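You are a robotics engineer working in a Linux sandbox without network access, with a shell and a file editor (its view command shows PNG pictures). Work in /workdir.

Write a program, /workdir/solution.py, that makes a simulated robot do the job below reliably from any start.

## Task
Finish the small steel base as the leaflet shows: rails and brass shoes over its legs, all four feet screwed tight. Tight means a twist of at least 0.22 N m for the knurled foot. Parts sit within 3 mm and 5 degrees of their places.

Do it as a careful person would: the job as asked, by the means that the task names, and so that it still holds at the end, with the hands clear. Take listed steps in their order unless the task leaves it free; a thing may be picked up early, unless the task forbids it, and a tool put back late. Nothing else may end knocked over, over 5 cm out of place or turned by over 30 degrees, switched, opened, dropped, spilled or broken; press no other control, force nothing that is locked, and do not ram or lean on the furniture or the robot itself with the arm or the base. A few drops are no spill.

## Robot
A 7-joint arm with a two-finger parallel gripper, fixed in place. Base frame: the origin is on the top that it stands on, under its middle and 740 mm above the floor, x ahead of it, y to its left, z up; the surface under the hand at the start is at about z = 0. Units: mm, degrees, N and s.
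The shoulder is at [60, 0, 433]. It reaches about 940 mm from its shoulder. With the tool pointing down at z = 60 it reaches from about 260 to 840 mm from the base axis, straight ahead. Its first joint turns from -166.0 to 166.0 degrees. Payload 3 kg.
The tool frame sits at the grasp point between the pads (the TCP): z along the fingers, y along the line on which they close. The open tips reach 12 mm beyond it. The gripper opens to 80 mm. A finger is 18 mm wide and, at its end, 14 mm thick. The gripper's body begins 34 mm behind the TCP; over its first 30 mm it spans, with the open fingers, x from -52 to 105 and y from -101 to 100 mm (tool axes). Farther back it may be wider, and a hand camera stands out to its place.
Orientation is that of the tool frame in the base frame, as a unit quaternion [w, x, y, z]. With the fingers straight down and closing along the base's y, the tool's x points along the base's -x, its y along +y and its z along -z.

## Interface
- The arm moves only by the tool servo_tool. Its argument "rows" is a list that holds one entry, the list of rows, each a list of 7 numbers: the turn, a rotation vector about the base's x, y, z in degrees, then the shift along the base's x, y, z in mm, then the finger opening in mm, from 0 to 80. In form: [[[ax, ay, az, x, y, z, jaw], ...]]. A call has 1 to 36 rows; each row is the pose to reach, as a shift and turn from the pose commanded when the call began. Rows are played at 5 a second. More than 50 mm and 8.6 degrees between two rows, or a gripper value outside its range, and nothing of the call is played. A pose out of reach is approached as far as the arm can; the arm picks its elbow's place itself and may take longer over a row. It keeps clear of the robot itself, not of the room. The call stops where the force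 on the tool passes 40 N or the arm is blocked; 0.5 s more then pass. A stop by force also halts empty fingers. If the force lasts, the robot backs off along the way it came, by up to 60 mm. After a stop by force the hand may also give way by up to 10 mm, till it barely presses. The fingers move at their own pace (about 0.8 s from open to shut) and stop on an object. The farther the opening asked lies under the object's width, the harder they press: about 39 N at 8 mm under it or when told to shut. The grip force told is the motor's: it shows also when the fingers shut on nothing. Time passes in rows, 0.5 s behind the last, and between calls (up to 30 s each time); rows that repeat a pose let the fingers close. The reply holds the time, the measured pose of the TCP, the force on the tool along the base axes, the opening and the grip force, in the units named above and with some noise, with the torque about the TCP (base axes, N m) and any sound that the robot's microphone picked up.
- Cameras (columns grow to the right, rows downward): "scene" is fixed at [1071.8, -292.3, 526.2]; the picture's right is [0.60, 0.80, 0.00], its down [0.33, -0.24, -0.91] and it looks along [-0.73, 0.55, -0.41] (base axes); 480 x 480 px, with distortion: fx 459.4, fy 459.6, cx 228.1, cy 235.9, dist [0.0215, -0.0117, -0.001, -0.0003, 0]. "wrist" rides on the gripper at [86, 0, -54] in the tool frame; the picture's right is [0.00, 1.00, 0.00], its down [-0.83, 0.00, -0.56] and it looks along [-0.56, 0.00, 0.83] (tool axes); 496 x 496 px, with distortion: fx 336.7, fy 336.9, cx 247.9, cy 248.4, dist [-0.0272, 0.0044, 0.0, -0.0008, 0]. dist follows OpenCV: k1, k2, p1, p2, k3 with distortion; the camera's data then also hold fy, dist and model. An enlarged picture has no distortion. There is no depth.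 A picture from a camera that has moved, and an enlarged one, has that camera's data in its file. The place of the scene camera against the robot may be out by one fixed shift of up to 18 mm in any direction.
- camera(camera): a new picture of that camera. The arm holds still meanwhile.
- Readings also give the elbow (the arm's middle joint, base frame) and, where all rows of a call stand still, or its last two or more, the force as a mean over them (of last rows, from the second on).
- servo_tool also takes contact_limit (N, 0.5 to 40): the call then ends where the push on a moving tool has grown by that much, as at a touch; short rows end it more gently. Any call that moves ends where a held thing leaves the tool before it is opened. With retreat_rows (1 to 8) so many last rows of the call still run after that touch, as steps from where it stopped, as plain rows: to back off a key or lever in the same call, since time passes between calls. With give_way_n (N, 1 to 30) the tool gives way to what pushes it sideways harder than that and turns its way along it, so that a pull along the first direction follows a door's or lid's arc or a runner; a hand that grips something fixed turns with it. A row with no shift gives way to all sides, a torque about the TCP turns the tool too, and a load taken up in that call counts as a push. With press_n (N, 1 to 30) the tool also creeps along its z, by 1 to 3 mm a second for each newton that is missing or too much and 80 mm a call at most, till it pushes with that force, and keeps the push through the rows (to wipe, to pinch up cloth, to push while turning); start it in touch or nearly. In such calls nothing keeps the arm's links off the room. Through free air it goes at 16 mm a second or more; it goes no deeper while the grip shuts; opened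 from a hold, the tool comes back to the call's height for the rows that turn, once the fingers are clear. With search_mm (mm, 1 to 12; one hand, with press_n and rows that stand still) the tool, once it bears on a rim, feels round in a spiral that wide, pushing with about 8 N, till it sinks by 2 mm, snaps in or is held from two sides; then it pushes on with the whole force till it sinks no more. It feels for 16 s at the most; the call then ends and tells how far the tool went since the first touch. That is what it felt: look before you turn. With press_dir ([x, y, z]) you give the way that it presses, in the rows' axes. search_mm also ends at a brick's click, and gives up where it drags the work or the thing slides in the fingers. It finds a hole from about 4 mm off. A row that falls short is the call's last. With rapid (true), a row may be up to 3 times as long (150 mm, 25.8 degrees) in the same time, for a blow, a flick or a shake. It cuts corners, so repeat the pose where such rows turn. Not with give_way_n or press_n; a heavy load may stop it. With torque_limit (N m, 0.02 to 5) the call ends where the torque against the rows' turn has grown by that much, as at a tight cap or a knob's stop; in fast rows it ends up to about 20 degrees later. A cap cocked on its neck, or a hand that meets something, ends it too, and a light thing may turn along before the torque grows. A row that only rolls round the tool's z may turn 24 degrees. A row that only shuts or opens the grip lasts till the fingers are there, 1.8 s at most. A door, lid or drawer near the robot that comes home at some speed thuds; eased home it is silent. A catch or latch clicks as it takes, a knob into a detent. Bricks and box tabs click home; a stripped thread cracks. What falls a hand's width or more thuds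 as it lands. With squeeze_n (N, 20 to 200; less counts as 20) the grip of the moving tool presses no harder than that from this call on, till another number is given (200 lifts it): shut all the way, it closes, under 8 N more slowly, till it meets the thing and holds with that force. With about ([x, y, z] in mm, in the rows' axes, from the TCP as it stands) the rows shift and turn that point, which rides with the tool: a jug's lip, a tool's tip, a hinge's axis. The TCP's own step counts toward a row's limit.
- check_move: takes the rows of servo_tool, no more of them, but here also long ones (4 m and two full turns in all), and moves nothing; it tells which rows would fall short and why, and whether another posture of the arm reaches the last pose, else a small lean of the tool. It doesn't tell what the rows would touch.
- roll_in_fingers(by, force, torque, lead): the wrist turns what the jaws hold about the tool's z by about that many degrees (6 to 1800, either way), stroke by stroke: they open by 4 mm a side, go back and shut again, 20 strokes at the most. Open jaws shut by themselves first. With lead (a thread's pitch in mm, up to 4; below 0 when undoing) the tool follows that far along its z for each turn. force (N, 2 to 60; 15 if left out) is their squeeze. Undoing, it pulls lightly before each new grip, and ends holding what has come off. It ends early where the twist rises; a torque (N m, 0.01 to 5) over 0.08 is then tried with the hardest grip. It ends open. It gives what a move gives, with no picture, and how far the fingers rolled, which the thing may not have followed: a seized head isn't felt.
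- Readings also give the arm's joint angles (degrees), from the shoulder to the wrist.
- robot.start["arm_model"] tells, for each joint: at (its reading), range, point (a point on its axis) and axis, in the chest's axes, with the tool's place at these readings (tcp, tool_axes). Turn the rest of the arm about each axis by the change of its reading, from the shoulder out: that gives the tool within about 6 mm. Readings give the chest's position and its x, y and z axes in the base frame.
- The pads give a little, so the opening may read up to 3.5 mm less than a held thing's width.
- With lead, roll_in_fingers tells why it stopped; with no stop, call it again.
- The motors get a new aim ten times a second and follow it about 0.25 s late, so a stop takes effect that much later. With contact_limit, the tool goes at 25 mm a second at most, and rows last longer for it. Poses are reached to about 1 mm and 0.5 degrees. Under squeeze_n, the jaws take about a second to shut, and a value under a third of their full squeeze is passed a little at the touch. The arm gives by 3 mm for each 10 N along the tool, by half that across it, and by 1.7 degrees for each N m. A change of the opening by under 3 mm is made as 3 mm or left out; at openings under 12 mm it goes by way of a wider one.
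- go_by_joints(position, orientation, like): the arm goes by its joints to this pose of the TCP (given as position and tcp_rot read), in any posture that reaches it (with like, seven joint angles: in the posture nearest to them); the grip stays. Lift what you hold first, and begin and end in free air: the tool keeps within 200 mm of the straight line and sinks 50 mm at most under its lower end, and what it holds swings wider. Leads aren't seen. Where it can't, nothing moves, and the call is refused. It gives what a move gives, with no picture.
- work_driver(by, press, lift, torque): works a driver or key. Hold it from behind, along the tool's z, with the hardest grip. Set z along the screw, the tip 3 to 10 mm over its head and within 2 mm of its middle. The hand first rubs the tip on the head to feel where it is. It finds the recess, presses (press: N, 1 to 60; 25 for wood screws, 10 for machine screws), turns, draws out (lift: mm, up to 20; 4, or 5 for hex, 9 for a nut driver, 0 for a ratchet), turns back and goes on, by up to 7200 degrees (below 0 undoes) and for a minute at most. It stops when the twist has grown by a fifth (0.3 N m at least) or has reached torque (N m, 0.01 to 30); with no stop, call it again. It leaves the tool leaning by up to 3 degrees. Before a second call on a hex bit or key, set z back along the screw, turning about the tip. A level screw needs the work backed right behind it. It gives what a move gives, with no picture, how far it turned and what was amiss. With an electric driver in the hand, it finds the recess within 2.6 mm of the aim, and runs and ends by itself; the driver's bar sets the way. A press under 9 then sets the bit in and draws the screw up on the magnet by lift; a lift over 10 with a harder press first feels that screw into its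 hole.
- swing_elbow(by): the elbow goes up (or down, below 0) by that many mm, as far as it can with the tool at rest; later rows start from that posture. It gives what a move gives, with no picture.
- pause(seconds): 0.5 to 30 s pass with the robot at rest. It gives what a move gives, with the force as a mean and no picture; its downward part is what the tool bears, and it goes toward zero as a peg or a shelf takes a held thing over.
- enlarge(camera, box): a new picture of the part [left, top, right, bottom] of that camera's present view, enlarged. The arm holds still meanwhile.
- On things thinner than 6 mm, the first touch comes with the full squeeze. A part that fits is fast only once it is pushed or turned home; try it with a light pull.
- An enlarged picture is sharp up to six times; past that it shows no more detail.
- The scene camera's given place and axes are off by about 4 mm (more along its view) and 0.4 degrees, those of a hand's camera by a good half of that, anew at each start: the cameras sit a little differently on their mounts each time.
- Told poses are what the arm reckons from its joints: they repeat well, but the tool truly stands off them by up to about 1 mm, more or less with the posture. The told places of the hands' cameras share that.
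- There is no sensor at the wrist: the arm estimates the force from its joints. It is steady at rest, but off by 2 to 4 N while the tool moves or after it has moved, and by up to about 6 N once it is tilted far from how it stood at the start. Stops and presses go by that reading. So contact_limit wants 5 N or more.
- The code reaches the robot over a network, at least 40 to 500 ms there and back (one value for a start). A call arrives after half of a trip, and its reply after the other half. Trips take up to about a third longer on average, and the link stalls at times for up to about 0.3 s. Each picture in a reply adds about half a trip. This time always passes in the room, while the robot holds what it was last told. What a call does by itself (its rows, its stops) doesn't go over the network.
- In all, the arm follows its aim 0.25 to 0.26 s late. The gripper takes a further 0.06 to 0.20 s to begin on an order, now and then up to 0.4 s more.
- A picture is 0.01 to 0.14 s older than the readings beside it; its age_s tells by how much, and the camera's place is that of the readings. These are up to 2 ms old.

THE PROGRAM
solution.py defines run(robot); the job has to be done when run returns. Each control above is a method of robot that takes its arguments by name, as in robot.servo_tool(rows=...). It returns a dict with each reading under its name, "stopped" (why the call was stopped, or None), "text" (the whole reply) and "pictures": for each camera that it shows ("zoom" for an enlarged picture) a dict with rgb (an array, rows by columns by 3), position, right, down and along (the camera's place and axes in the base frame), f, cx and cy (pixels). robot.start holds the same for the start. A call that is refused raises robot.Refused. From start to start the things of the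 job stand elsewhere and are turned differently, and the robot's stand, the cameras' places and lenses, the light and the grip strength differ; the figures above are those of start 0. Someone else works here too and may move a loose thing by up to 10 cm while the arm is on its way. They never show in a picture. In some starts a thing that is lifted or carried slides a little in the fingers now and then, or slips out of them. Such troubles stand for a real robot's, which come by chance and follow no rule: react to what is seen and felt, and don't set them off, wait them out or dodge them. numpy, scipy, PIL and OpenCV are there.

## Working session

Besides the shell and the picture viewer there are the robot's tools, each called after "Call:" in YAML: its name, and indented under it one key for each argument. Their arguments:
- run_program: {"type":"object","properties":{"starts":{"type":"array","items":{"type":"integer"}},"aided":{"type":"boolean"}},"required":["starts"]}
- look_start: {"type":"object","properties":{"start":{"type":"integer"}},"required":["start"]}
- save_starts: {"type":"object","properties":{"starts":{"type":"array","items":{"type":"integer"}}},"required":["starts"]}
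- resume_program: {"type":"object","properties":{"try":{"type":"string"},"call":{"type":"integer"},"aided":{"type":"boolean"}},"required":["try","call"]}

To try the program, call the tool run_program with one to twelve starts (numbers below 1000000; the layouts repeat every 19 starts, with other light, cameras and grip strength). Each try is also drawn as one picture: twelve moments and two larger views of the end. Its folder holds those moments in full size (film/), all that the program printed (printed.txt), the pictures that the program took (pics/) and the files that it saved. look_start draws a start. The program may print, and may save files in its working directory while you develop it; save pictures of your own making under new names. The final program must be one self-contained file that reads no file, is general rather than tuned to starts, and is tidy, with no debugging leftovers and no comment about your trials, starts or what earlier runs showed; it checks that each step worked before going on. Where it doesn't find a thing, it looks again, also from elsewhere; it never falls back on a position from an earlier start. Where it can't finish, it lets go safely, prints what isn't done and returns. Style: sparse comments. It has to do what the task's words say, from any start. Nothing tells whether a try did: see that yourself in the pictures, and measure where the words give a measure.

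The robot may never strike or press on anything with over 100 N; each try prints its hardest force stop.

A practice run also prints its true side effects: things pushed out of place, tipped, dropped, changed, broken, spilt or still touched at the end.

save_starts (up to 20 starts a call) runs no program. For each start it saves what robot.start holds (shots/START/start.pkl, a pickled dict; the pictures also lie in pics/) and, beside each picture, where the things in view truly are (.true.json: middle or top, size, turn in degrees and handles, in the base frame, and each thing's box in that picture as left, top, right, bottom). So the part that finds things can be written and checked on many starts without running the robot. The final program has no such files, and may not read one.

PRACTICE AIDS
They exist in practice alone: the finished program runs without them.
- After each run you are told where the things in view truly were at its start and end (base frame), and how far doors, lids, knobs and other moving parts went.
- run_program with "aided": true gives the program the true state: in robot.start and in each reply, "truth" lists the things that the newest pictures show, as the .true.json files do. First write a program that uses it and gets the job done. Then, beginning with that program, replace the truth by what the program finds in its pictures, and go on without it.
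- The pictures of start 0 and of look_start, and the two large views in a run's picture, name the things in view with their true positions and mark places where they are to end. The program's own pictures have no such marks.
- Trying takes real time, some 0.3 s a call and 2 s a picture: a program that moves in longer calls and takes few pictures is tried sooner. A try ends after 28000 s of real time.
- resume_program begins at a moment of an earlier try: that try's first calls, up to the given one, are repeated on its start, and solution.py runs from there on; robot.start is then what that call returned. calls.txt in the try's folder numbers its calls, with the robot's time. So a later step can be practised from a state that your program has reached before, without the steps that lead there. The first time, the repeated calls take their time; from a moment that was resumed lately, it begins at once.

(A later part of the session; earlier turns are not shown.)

```bash
cd /workdir; ls runs | tail -20; wc -l dev/*.py solution.py
```

```text
007_start7
007_start8
007_start9
008_start13
008_start16
008_start17
008_start7
008_start8
009_start4
010_start4
011_start4
012_start18
012_start4
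012_start9
013_start4
014_start4
015_start4
016_start10
016_start2
016_start4
    35 dev/dbg.py
    13 dev/ds.py
    18 dev/e1.py
    62 dev/e2.py
    44 dev/e3.py
    51 dev/e4.py
    31 dev/e5.py
    32 dev/e_lib.py
     4 dev/ed.py
    14 dev/lg.py
    31 dev/maps.py
    18 dev/mont.py
    40 dev/off.py
   263 dev/old_p1.py
   179 dev/old_p2.py
    73 dev/old_p3.py
   118 dev/p0_head.py
   364 dev/p1_vision.py
   256 dev/p2_arm.py
   150 dev/p3_room.py
   230 dev/p4_plan.py
   462 dev/p5_job.py
    14 dev/sheet.py
    28 dev/t.py
    11 dev/v0.py
    24 dev/v1.py
    23 dev/v2.py
    16 dev/v3.py
    21 dev/v4.py
    17 dev/v5.py
    20 dev/v6.py
     6 dev/v7.py
    22 dev/why.py
    30 dev/x0.py
    41 dev/x1.py
  1615 solution.py
  4376 total
```

```bash
cd /workdir; for s in 4 2 10; do echo ==== $s; tail -40 runs/016_start$s/notes.txt; done
```

```text
==== 4
360 t=755 c=56 PICK brass shoe [567. 165.  16.] 0 grip [ 0.  0. -8.] tilt 24 jaw 55 lifts 2
366 t=769 c=56 locate brass shoe 0.81 [-0.3  0.2 -1. ]
368 t=778 c=56 shut 40.6
369 t=781 c=57 SET DOWN 0 [692. 215.  27.]
378 t=801 c=58 PICK brass shoe [692. 216.  15.] 0 grip [-0. -0. -8.] tilt 45 jaw 44 lifts 3
382 t=810 c=58 locate brass shoe 0.93 [ 0.2 -0.4 -2.7]
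384 t=819 c=58 shut 30.0
386 t=822 c=58 grip 0.96 0.96 1 [ 2.33  0.93 -2.9 ] 0.5
390 t=831 c=58 hole ring 0.68 [ 0.2 -0.2  0. ]
392 t=833 c=58 hole ring 0.76 [-0.9  0.5  0. ]
392 t=833 c=58 SLOT 1 180 [array([0.2, 0.3, 1.6])]
396 t=840 c=58 grip 0.98 0.98 1 [ 0.26  0.02 -0.17] 0.1
397 t=842 c=58 over [ 0.71  0.15 36.23] -0.06
398 t=844 c=58 sink 30.1 [ 0.41 -0.65]
399 t=846 c=58 sink 30.0 [ 0.41 -0.75]
401 t=856 c=58 sink -0.5 [ 0.31 -0.45]
402 t=856 c=58 grip 0.89 0.89 1 [-1.14 -0.08  0.58] 0.8
402 t=856 c=58 entered -1.8 0.7
405 t=861 c=58 height brass shoe 1 0.98 [ 0.22  1.43 -7.42]
405 t=861 c=59 PICK foot [390. 312.  27.] 2 grip [-0.  0. -5.] tilt 0 jaw 50 lifts 2
411 t=871 c=59 locate foot 0.99 [ 0.6  1.  -1.1]
413 t=880 c=59 shut 34.2
415 t=882 c=59 grip 0.94 0.94 1 [ 0.75  0.9  -0.1 ] 1.4
419 t=892 c=59 hole shoe's bore 0.79 [ 0.3 -0.1  0. ]
421 t=894 c=59 hole shoe's bore 0.95 [-0.7 -0.   0. ]
421 t=894 c=59 SLOT 0 120 [array([ 0.4, -0.2, -1.1])]
423 t=896 c=59 grip 0.97 0.97 1 [-0.66 -0.07  0.57] 1.0
424 t=899 c=59 over [ 0.01  0.13 19.18] -0.03
425 t=901 c=59 sink -0.8 [ 0.02 -0.04]
426 t=901 c=61 grip 0.66 0.68 34 [ 0.76  0.03 -0.39] 0.5
426 t=901 c=61 entered -0.0 0.5
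429 t=908 c=62 height foot 0 0.9 [-0.87  0.1   5.7 ]
431 t=910 c=62 height foot 0 0.94 [-1.11 -0.03  6.21]
434 t=985 c=62 roll 870.0 None None [371.  -53.3 159.9]
435 t=986 c=62 PRINT the arm was stopped: it fell short; looking again
438 t=990 c=62 PRINT the arm was stopped: it fell short; looking again
441 t=995 c=62 PRINT the arm was stopped: it fell short; looking again
444 t=999 c=62 PRINT the arm was stopped: it fell short; looking again
447 t=1003 c=62 PRINT the arm was stopped: it fell short; looking again
447 t=1003 c=62 real 909
==== 2
505 t=1036 c=172 locate foot 0.99 [ 1.4 -0.1  0.1]
507 t=1045 c=173 shut 34.3
509 t=1047 c=173 grip 0.9 0.9 1 [1.16 0.81 0.56] 1.0
513 t=1054 c=173 hole shoe's bore 0.98 [ 0.6 -1.   0. ]
515 t=1057 c=173 hole shoe's bore 0.92 [-0.  -0.1  0. ]
515 t=1057 c=173 SLOT 2 30 [array([ 0.6, -1. , -0.1])]
517 t=1059 c=173 grip 0.97 0.97 1 [ 0.47 -0.04 -0.27] 0.2
518 t=1062 c=173 over [ 0.13 -0.14 19.36] 0.06
519 t=1063 c=173 sink 4.5 [ 0.4  -0.55]
520 t=1065 c=173 sink 4.2 [ 0.2  -0.65]
522 t=1074 c=173 sink -0.9 [-0.2  -0.15]
523 t=1074 c=173 grip 0.76 0.78 10 [ 0.68 -0.13 -0.4 ] 0.6
523 t=1074 c=173 entered -0.1 0.5
526 t=1079 c=174 height foot 2 0.93 [-0.19  0.21  6.04]
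528 t=1082 c=174 height foot 2 0.94 [-0.2  -0.03  6.3 ]
531 t=1152 c=174 roll 1010.0 None None [165.8 295.4 161. ]
536 t=1163 c=174 height foot 2 0.11 [-0.78 -0.1   4.23]
536 t=1163 c=174 PRINT the foot wasn't seen in its leg; looking again
541 t=1178 c=174 unwind None [ 117.  -59.  -31.  129.  -46.   76. -145.] [59.2, -44.7, -0.8, 132.9, -1.2, 58.0, -179.1]
544 t=1179 c=175 hole shoe's bore 0.4 [ 1.  -1.6  0. ]
545 t=1179 c=175 hole shoe's bore 0.38 [0.8 1.4 0. ]
547 t=1179 c=175 hole shoe's bore 0.29 [-0.8 -1.   0. ]
550 t=1184 c=176 hole shoe's bore 0.61 [-0.7 -1.8  0. ]
551 t=1184 c=176 hole shoe's bore 0.45 [0.3 1.1 0. ]
553 t=1184 c=176 hole shoe's bore 0.49 [-2.8 -1.2  0. ]
560 t=1190 c=176 hole shoe's bore 0.77 [ 0.2 -1.8  0. ]
561 t=1190 c=176 hole shoe's bore 0.46 [-0.4  0.9  0. ]
563 t=1190 c=177 hole shoe's bore 0.67 [-1.9 -1.4  0. ]
568 t=1198 c=177 hole shoe's bore 0.43 [ 2.  -2.7  0. ]
569 t=1198 c=177 hole shoe's bore 0.73 [2.9 1.4 0. ]
571 t=1198 c=177 hole shoe's bore 0.49 [ 1.4 -1.   0. ]
574 t=1202 c=178 hole shoe's bore 0.36 [ 9.1 -3.7  0. ]
575 t=1202 c=178 hole shoe's bore 0.55 [ 9.  -0.2  0. ]
576 t=1202 c=178 hole shoe's bore 0.39 [16.   8.3  0. ]
577 t=1202 c=178 hole shoe's bore 0.5 [ 6.5 -3.2  0. ]
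577 t=1202 c=178 hole shoe's bore 0.42 [-4.1 16.5  0. ]
577 t=1202 c=178 hole shoe's bore 0.34 [15.6 16.   0. ]
581 t=1202 c=178 hole shoe's bore 0.52 [-1.5 14.   0. ]
581 t=1202 c=178 PRINT the base wasn't found; looking again
581 t=1202 c=178 real 1280
==== 10
301 t=622 c=45 height brass shoe 0 0.9 [ 0.61  0.32 -0.52]
301 t=622 c=45 PICK brass shoe [201. 146.  17.] 0 grip [ 0.  0. -8.] tilt 35 jaw 44 lifts 2
307 t=632 c=45 locate foot 0.62 [ 1.9 -1.3  0.5]
307 t=632 c=45 locate brass shoe 0.99 [ 1.2 -2.2 -0.3]
310 t=642 c=45 shut 30.0
312 t=644 c=46 grip 0.81 0.86 10 [0.48 0.36 1.04] 0.3
314 t=650 c=46 unwind None [ 18.  -6.  23. 143.  10.  76.   8.] [47.3, -5.1, -6.6, 143.2, 8.0, 76.2, 10.3]
317 t=658 c=46 hole ring 0.99 [0.  0.1 0. ]
319 t=661 c=46 hole ring 0.99 [0.1 0.1 0. ]
319 t=661 c=46 SLOT 1 270 [array([0.1, 0.1, 0.1])]
321 t=664 c=46 grip 0.97 0.97 1 [-0.49  0.03  0.13] 0.6
322 t=666 c=46 over [ 0.36  0.19 35.63] -0.07
323 t=668 c=46 sink 30.1 [ 0.52 -0.28]
324 t=670 c=46 sink 30.1 [ 0.52 -0.18]
326 t=680 c=46 sink -0.5 [-0.08 -0.28]
327 t=680 c=46 grip 0.92 0.92 1 [-0.09 -0.06  0.04] 0.2
327 t=680 c=46 entered -0.7 0.1
330 t=685 c=46 height brass shoe 1 0.73 [-0.5   1.73 -3.84]
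330 t=685 c=50 PICK foot [468. 387.  27.] 2 grip [ 0.  0. -5.] tilt 0 jaw 50 lifts 2
336 t=698 c=50 locate foot 0.99 [ 1.4  0.5 -1.4]
338 t=706 c=50 shut 34.6
340 t=709 c=50 grip 0.97 0.97 1 [1.16 0.64 0.18] 0.9
344 t=716 c=50 hole shoe's bore 0.61 [-0.  -0.3  0. ]
346 t=719 c=51 hole shoe's bore 0.95 [-0.1 -0.4  0. ]
346 t=719 c=51 SLOT 3 90 [array([ 0.1, -0.3, -0.6])]
348 t=721 c=51 grip 0.94 0.94 1 [-0.13 -0.04  0.07] 0.1
349 t=724 c=51 over [ 0.02 -0.01 19.31] 0.06
350 t=725 c=51 sink 4.2 [-0.29 -0.11]
351 t=727 c=51 sink -0.6 [-0.39 -0.31]
352 t=727 c=53 grip 0.67 0.69 34 [0.32 0.04 0.02] 0.1
352 t=727 c=53 entered -0.2 0.2
355 t=734 c=53 height foot 3 0.92 [-0.3   0.02  5.92]
357 t=737 c=53 height foot 3 0.9 [-0.02 -0.11  5.54]
360 t=807 c=53 roll 1050.0 None None [402.2 128.3 156.8]
361 t=809 c=53 PRINT no free way for the hand was found; looking again
363 t=812 c=54 PRINT no free way for the hand was found; looking again
365 t=815 c=54 PRINT no free way for the hand was found; looking again
367 t=817 c=54 PRINT no free way for the hand was found; looking again
369 t=819 c=54 PRINT no free way for the hand was found; looking again
369 t=819 c=54 real 783
```

```bash
cd /workdir/dev; cat p0_head.py p2_arm.py
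```

```text
"""Finishes the steel base: long rails, short rails, brass shoes, then the four feet."""
import functools
import itertools

import cv2
import numpy as np
from scipy.optimize import least_squares
from scipy.spatial.transform import Rotation as Rot

LEG_TOP, SPAN_X, SPAN_Y = 140.0, 250.0, 160.0
LEGS = np.array([[x * SPAN_X / 2, y * SPAN_Y / 2, 0] for x, y in ((1, 1), (-1, 1), (-1, -1), (1, -1))])
UP = np.array([0.0, 0.0, 1.0])


def rz(deg):
    return Rot.from_euler("z", deg, degrees=True)


def ry(deg):
    return Rot.from_euler("y", deg, degrees=True)


def wrap(deg, period=360.0):
    return (deg + period / 2) % period - period / 2


def bearing(v):
    return float(np.degrees(np.arctan2(v[1], v[0])))


def norm(v):
    return float(np.linalg.norm(v))


def angle(a, b):
    return float(np.degrees((a * b.inv()).magnitude()))


def slant(v):
    """How far a direction is off straight up."""
    return float(np.degrees(np.arctan2(norm(v[:2]), v[2])))


class Pose:
    def __init__(self, p, R=None):
        self.p = np.array(p, float)
        self.R = Rot.identity() if R is None else R

    def __call__(self, points):
        return self.R.apply(points) + self.p

    def __mul__(self, other):
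        return Pose(self(other.p), self.R * other.R)

    def __add__(self, shift):
        return Pose(self.p + shift, self.R)

    def inv(self):
        return Pose(-self.R.inv().apply(self.p), self.R.inv())

    def axis(self, i):
        return self.R.as_matrix()[:, i]

    @property
    def yaw(self):
        return bearing(self.axis(0))


def spin(R):
    return Pose([0, 0, 0], R)


class Solid:
    """A box, or a cylinder along z, given by its ranges in the pose's axes."""

    def __init__(self, x, y, z, pose=Pose([0, 0, 0]), is_round=False):
        ranges = np.array([r if np.ndim(r) else (-r, r) for r in (x, y, z)], float)
        self.half, self.is_round = np.ptp(ranges, axis=1) / 2, is_round
        self.middle, self.axes = pose(ranges.mean(1)), pose.R.as_matrix()
        self.extent = np.abs(self.axes) @ self.half

    def local(self, points):
        return (points - self.middle) @ self.axes

    def distance(self, points):
        q = np.abs(self.local(points))
        if self.is_round:
            q = np.stack([np.hypot(q[..., 0], q[..., 1]), 0 * q[..., 1], q[..., 2]], -1)
        q = q - self.half
        return np.linalg.norm(np.maximum(q, 0), axis=-1) + np.minimum(q.max(-1), 0)

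    def hides(self, eye, points, spare=0.0):
        a, ray = self.local(eye), self.local(points) - self.local(eye) + 1e-9
        near, far = (-self.half - spare - a) / ray, (self.half + spare - a) / ray
        return np.maximum(np.minimum(near, far).max(-1), 0) < np.minimum(np.maximum(near, far).min(-1), 1)

    def skin(self, step):
        ticks = (np.linspace(-1, 1, int(2 * h / step) + 2) for h in self.half)
        grid = np.stack(np.meshgrid(*ticks), -1).reshape(-1, 3)
        grid = grid[np.abs(grid).max(1) == 1]
        if self.is_round:
            grid[:, :2] /= np.maximum(np.linalg.norm(grid[:, :2], axis=1, keepdims=True), 1)
        return (grid * self.half) @ self.axes.T + self.middle


def gap(points, solids, far=40.0):
    """The least distance between the points and the solids, up to far."""
    low, high = points.min(0), points.max(0)
    for s in solids:
        if (s.middle + s.extent + max(far, 0) > low).all() and (s.middle - s.extent - max(far, 0) < high).all():
            far = min(far, s.distance(points).min())
    return far


def hidden(eye, points, solids, spare=1.0):
    return functools.reduce(np.logical_or, (s.hides(eye, points, spare) for s in solids), np.zeros(len(points), bool))


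# ---------------------------------------------------------------- moving

class Trouble(Exception):
    """A step didn't work."""


def tool(yaw, tilt=0.0):
    """Fingers down with the camera looking towards yaw; tilt swings the fingers away from there, the camera up."""
    return rz(yaw) * ry(180 + tilt)


def fingers(jaw, pose=Pose([0, 0, 0])):
    return [Solid(x, (s * jaw / 2, s * (jaw / 2 + thick)), z, pose)
            for s in (-1, 1) for x, thick, z in ((9.5, 14, (-6, 12)), (10.5, 19, (-20, -6)), (11, 26, (-37, -20)))]


@functools.lru_cache
def finger_skin(jaw):
    return np.vstack([s.skin(6) for s in fingers(jaw)])


PALM = np.vstack([s.skin(14) for s in (
    Solid(23, 102, (-60, -34)), Solid(30, 101, (-103, -60)), Solid((-52, -30), 17, (-98, -56)),
    Solid((30, 75), 22, (-90, -56)), Solid((75, 108), 22, (-90, -46)), Solid(25, 90, (-160, -103)),
    Solid(47, 47, (-260, -103), is_round=True))])
WRIST = np.vstack([52 * Rot.random(50, random_state=y).apply(UP) + [0, y - 6, 0] for y in (0, 42, 84)])
UPPER_ARM, FOREARM, FOLDED, CRUISE = 326.6, 392.8, 214.0, 305.0
FELL_SHORT = "it fell short"


def blend(a, b, t):
    return Pose(a.p + t * (b.p - a.p), Rot.from_rotvec(t * (b.R * a.R.inv()).as_rotvec()) * a.R)


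def steps(path, mm, deg):
    """Poses along path(0..1), easing in and out, no farther apart than given."""
    n = 1
    while True:
        t = np.linspace(0, 1, n + 1)
        poses = [path(s) for s in t - 0.6 * np.sin(2 * np.pi * t) / (2 * np.pi)]
        worst = max(max(norm(a.p - b.p) / mm, angle(a.R, b.R) / deg) for a, b in zip(poses, poses[1:]))
        if worst <= 1:
            return poses[1:]
        n = max(n + 1, int(n * worst))


def straight(*poses, mm=40.0, deg=8.0):
    return [p for a, b in zip(poses, poses[1:]) for p in steps(functools.partial(blend, a, b), mm, deg)]


class Arm:
    """goal is the pose last commanded, at the one last measured."""

    def __init__(self, robot):
        self.robot = robot
        self.read(robot.start)
        self.goal, self.jaw = self.at, 80.0
        self.shoulder = np.array(robot.start["chest position"]) + robot.start["arm_model"]["point"][1]
        self.camera = self.at.inv() * View(robot.start["pictures"]["wrist"]).pose

    def read(self, reply):
        w, x, y, z = reply["tcp_rot"]
        self.at, self.opening = Pose(reply["position"], Rot.from_quat([x, y, z, w])), reply["opening"]
        self.joints = np.array(reply["joint angles"])
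        return reply["stopped"] if "stopped" in reply else None

    def rows(self, poses):
        return [[[*map(float, (p.R * self.goal.R.inv()).as_rotvec(degrees=True)), *map(float, p.p - self.goal.p),
                  float(self.jaw)] for p in poses]]

    def play(self, poses, jaw=None, may_stop=False, **options):
        """Runs the poses. Gives why they were stopped, or None."""
        self.jaw = self.jaw if jaw is None else jaw
        for i in range(0, len(poses), 36):
            path = [self.goal, *poses[i:i + 36]]
            stopped = self.read(self.robot.servo_tool(rows=self.rows(path[1:]), **options))
            self.goal = path[-1]
            if stopped and "row's line" in stopped:
                passed = (blend(a, b, t) for a, b in zip(path, path[1:]) for t in np.linspace(0, 1, 9))
                self.goal = min(passed, key=lambda p: norm(p.p - self.at.p) + angle(p.R, self.at.R))
            if (stopped and "row's line" not in stopped) or norm(self.at.p - self.goal.p) > 7:
                self.goal, stopped = self.at, stopped or FELL_SHORT
            if stopped and not may_stop:
                raise Trouble("the arm was stopped: " + stopped.split(";")[0])
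            if stopped:
                return stopped
        return None

    def move(self, *poses, mm=40.0, deg=8.0, rest=0, **options):
        return self.play(straight(self.goal, *poses, mm=mm, deg=deg) + [poses[-1]] * rest, **options)

    def feel(self, *poses, limit=6.0):
        """Goes slowly till something is touched. Tells whether it was."""
        stopped = self.move(*poses, mm=4.0, deg=2.0, rest=1, may_stop=True, contact_limit=limit)
        if stopped and "as much as was asked" not in stopped:
            raise Trouble("the arm was stopped: " + stopped.split(";")[0])
        return bool(stopped)

    def grip(self, jaw):
        self.play([self.goal] * 4, jaw=jaw)

    def trim(self):
        """At rest in free air: takes in part of what lies between the commanded and the measured pose."""
        self.goal = Pose(blend(self.goal, self.at, 0.45).p, blend(self.goal, self.at, 0.3).R)

    def polar(self, pose):
        """Radius, bearing and height about the shoulder, then the hand's roll and lean against that bearing."""
        d = pose.p - self.shoulder
        local = rz(-bearing(d)) * pose.R * ry(180)
        q = local.as_quat()
        roll = wrap(np.degrees(2 * np.arctan2(q[2], q[3])) - 45) + 45
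        return np.r_[norm(d[:2]), bearing(d), pose.p[2], roll, (local * rz(-roll)).as_rotvec()]

    def unpolar(self, v):
        return Pose(self.shoulder * [1, 1, 0] + rz(v[1]).apply([v[0], 0, v[2]]),
                    rz(v[1]) * Rot.from_rotvec(v[4:]) * rz(v[3]) * ry(180))

    def arc(self, *poses, mm=45.0):
        """Round the robot rather than through it, and the way round that the wrist can roll."""
        marks = [self.polar(p) for p in poses]
        return [self.unfold(p, FOLDED) for a, b in zip(marks, marks[1:])
                for p in steps(lambda t: self.unpolar(a + t * (b - a)), mm, 8.0)]

    def unfold(self, pose, distance=FOLDED + 12):
        """The pose, moved outward where the arm can't fold that far."""
        while norm(self.wrist(pose) - self.shoulder) < distance:
            pose = pose + rz(bearing(pose.p - self.shoulder)).apply([3.0, 0, 0])
        return pose

    def above(self, pose, radius=330.0, height=CRUISE):
        """The place at cruising height from which the hand comes down to this pose."""
        v = self.polar(pose)
        v[0], v[2] = np.clip(v[0], radius, 760), max(v[2], height)
        return self.unpolar(v)

    def wrist(self, pose):
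        back = pose.p - 207 * pose.axis(2)
        inward = np.cross(pose.axis(2), np.cross(back - self.shoulder, UP))
        return back + 88 * inward / norm(inward)

    def body(self, pose):
        """Points all over the hand, less its fingers, and the wrist."""
        return np.vstack([pose(PALM), self.wrist(pose) + rz(bearing(pose.p - self.shoulder)).apply(WRIST)])

    def spare(self, pose):
        """About how many mm the pose lies inside the arm's reach."""
        distance = norm(self.wrist(pose) - self.shoulder)
        return min(1.5 * (distance - FOLDED), UPPER_ARM + FOREARM - 2 - distance, 3 * (148 - abs(self.polar(pose)[3] - 45)))

    def posture(self, pose):
        """The joint angles for the pose, roughly, with the elbow straight up."""
        w, a, b = self.wrist(pose) - self.shoulder, UPPER_ARM, FOREARM
        d, z = norm(w), rz(-bearing(w)).apply(pose.axis(2))
        lift, fold = np.degrees(np.arccos(np.clip([(a * a + d * d - b * b) / (2 * a * d),
                                                   (a * a + b * b - d * d) / (2 * a * b)], -1, 1)))
        shoulder, elbow = slant(w) - lift - 14.6, 206.7 - fold
        wrist = 180 - shoulder - elbow - np.degrees(np.arctan2(z[0], -z[2]))
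        return np.array([bearing(w), shoulder, 0, elbow, 0, wrist, -self.polar(pose)[3]])

    def cruise(self, path, jaw=None):
        """Plays a path that ends high up, and there brings back the elbow, which wanders as the hand rolls."""
        stopped = self.play(path, jaw, may_stop=True)
        if stopped and (stopped != FELL_SHORT or self.at.p[2] < CRUISE - 30):
            raise Trouble("the arm was stopped: " + stopped.split(";")[0])
        like = self.posture(path[-1])
        if stopped or np.abs(self.joints - like)[[0, 2]].max() > 22:
            try:
                reply = self.robot.go_by_joints(position=path[-1].p.tolist(), like=like.tolist(),
                                                orientation=np.roll(path[-1].R.as_quat(), 1).tolist())
                note('unwind', stopped, self.joints.round(), reply['joint angles'])  # DBG
                stopped = self.read(reply)
                self.goal = self.at if stopped else path[-1]
            except self.robot.Refused:
                note('unwind refused', self.joints.round())  # DBG
                pass
        if stopped:
            raise Trouble("the arm was stopped: " + stopped.split(";")[0])

    def can_follow(self, poses):
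        poses = [poses[i] for i in sorted(set(np.linspace(0, len(poses) - 1, 36).astype(int)))]
        try:
            return "would fall short" not in self.robot.check_move(rows=self.rows(poses))["text"]
        except self.robot.Refused:
            return False


class Eyes:
    def __init__(self, arm):
        self.arm, self.robot, self.mount = arm, arm.robot, np.zeros(6)
        self.lens = self.robot.start["pictures"]["wrist"]

    def expected(self, pose):
        """The view that the hand's camera has from this pose of the tool."""
        camera = pose * self.arm.camera
        right, down, along = camera.R.as_matrix().T
        picture = dict(self.lens, position=camera.p, right=right, down=down, along=along)
        return View(picture, self.mount, fingers(self.arm.opening, pose))

    def taken(self, picture):
        self.arm.at = View(picture).pose * self.arm.camera.inv()
        return View(picture, self.mount, fingers(self.arm.opening, self.arm.at))

    def wide(self):
        return self.taken(self.robot.camera(camera="wrist")["pictures"]["wrist"])

    def zoom(self, points, margin):
        """An enlarged view of these points and that many mm about them."""
        view, points = self.expected(self.arm.at), np.atleast_2d(points)
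        uv = np.clip(view.project(points), 0, view.size)
        half = np.ptp(uv, axis=0).max() / 2 + margin * view.scale(points.mean(0))
        if half > 0.4 * view.size:
            return self.wide()
        half = int(max(half, view.size / 12 + 1))
        u, v = np.clip((uv.min(0) + uv.max(0)) / 2, half, view.size - half).astype(int).tolist()
        reply = self.robot.enlarge(camera="wrist", box=[u - half, v - half, u + half, v + half])
        return self.taken(reply["pictures"]["zoom"])

    def post(self, point, yaw, tilt, distance, slope, side=0.0):
        """The tool's pose with the camera that far from the point, looking at it slope degrees off the vertical."""
        eye = point + (rz(yaw) * ry(-slope)).apply([0, side, distance])
        return Pose(eye - tool(yaw, tilt).apply(self.arm.camera.p), tool(yaw, tilt))

    def hole(self, kind, point, doubt):
        """Finds a round hole near the point. Gives its place and the view, or None."""
        view = self.zoom(point, doubt + 10)
        for pose in Plan(view, point, doubt + 8, kind.step).peaks(kind)[:3]:
            share, pose = fit(view, kind.outline, pose, (2, 2, 0, 0, 0, 0), (1.0, 0.6, 0.4))
            note('hole', kind.name, round(share, 2), (pose.p - point).round(1))  # DBG
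            if share > 0.5:
                return pose.p, view
        return None

    def calibrate(self, ring, go):
        """Looks at one leg's ring from all round to learn how the camera truly sits on the hand."""
        ahead, sights = bearing(ring - self.arm.shoulder), []
        for yaw, *rest in ((180, 34, 330, 0, 0), (180, 0, 130, 15, 0), (90, 0, 130, 45, 0), (90, 0, 230, 12, 80),
                           (0, 0, 130, 15, -45), (0, -15, 150, 50, 0), (0, 25, 130, 0, 0), (-85, 0, 130, 15, 0),
                           (-85, 0, 130, 50, 40)):
            pose = self.post(ring, ahead + yaw, *rest)
            if self.arm.spare(pose) > 0:
                go(pose)
                found = self.hole(RING, ring, 10)
                if found:
                    sights.append((found[1].picture, found[1].project(found[0])))
        if len(sights) < 6:
            raise Trouble("the leg's ring wasn't seen often enough to check the camera")

        def misses(x):
            views = [View(picture, x[:6]) for picture, _ in sights]
            off = [(v.project(x[6:]) - uv) / v.scale(x[6:]) for v, (_, uv) in zip(views, sights)]
            return np.r_[np.ravel(off) / 0.12, x[:3] / 0.4, x[3:6] / 2.5, (x[8] - LEG_TOP) / 1.0]

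        self.mount = least_squares(misses, np.r_[np.zeros(6), ring], loss="soft_l1").x[:6]
        note('calib', len(sights), self.mount)  # DBG
```

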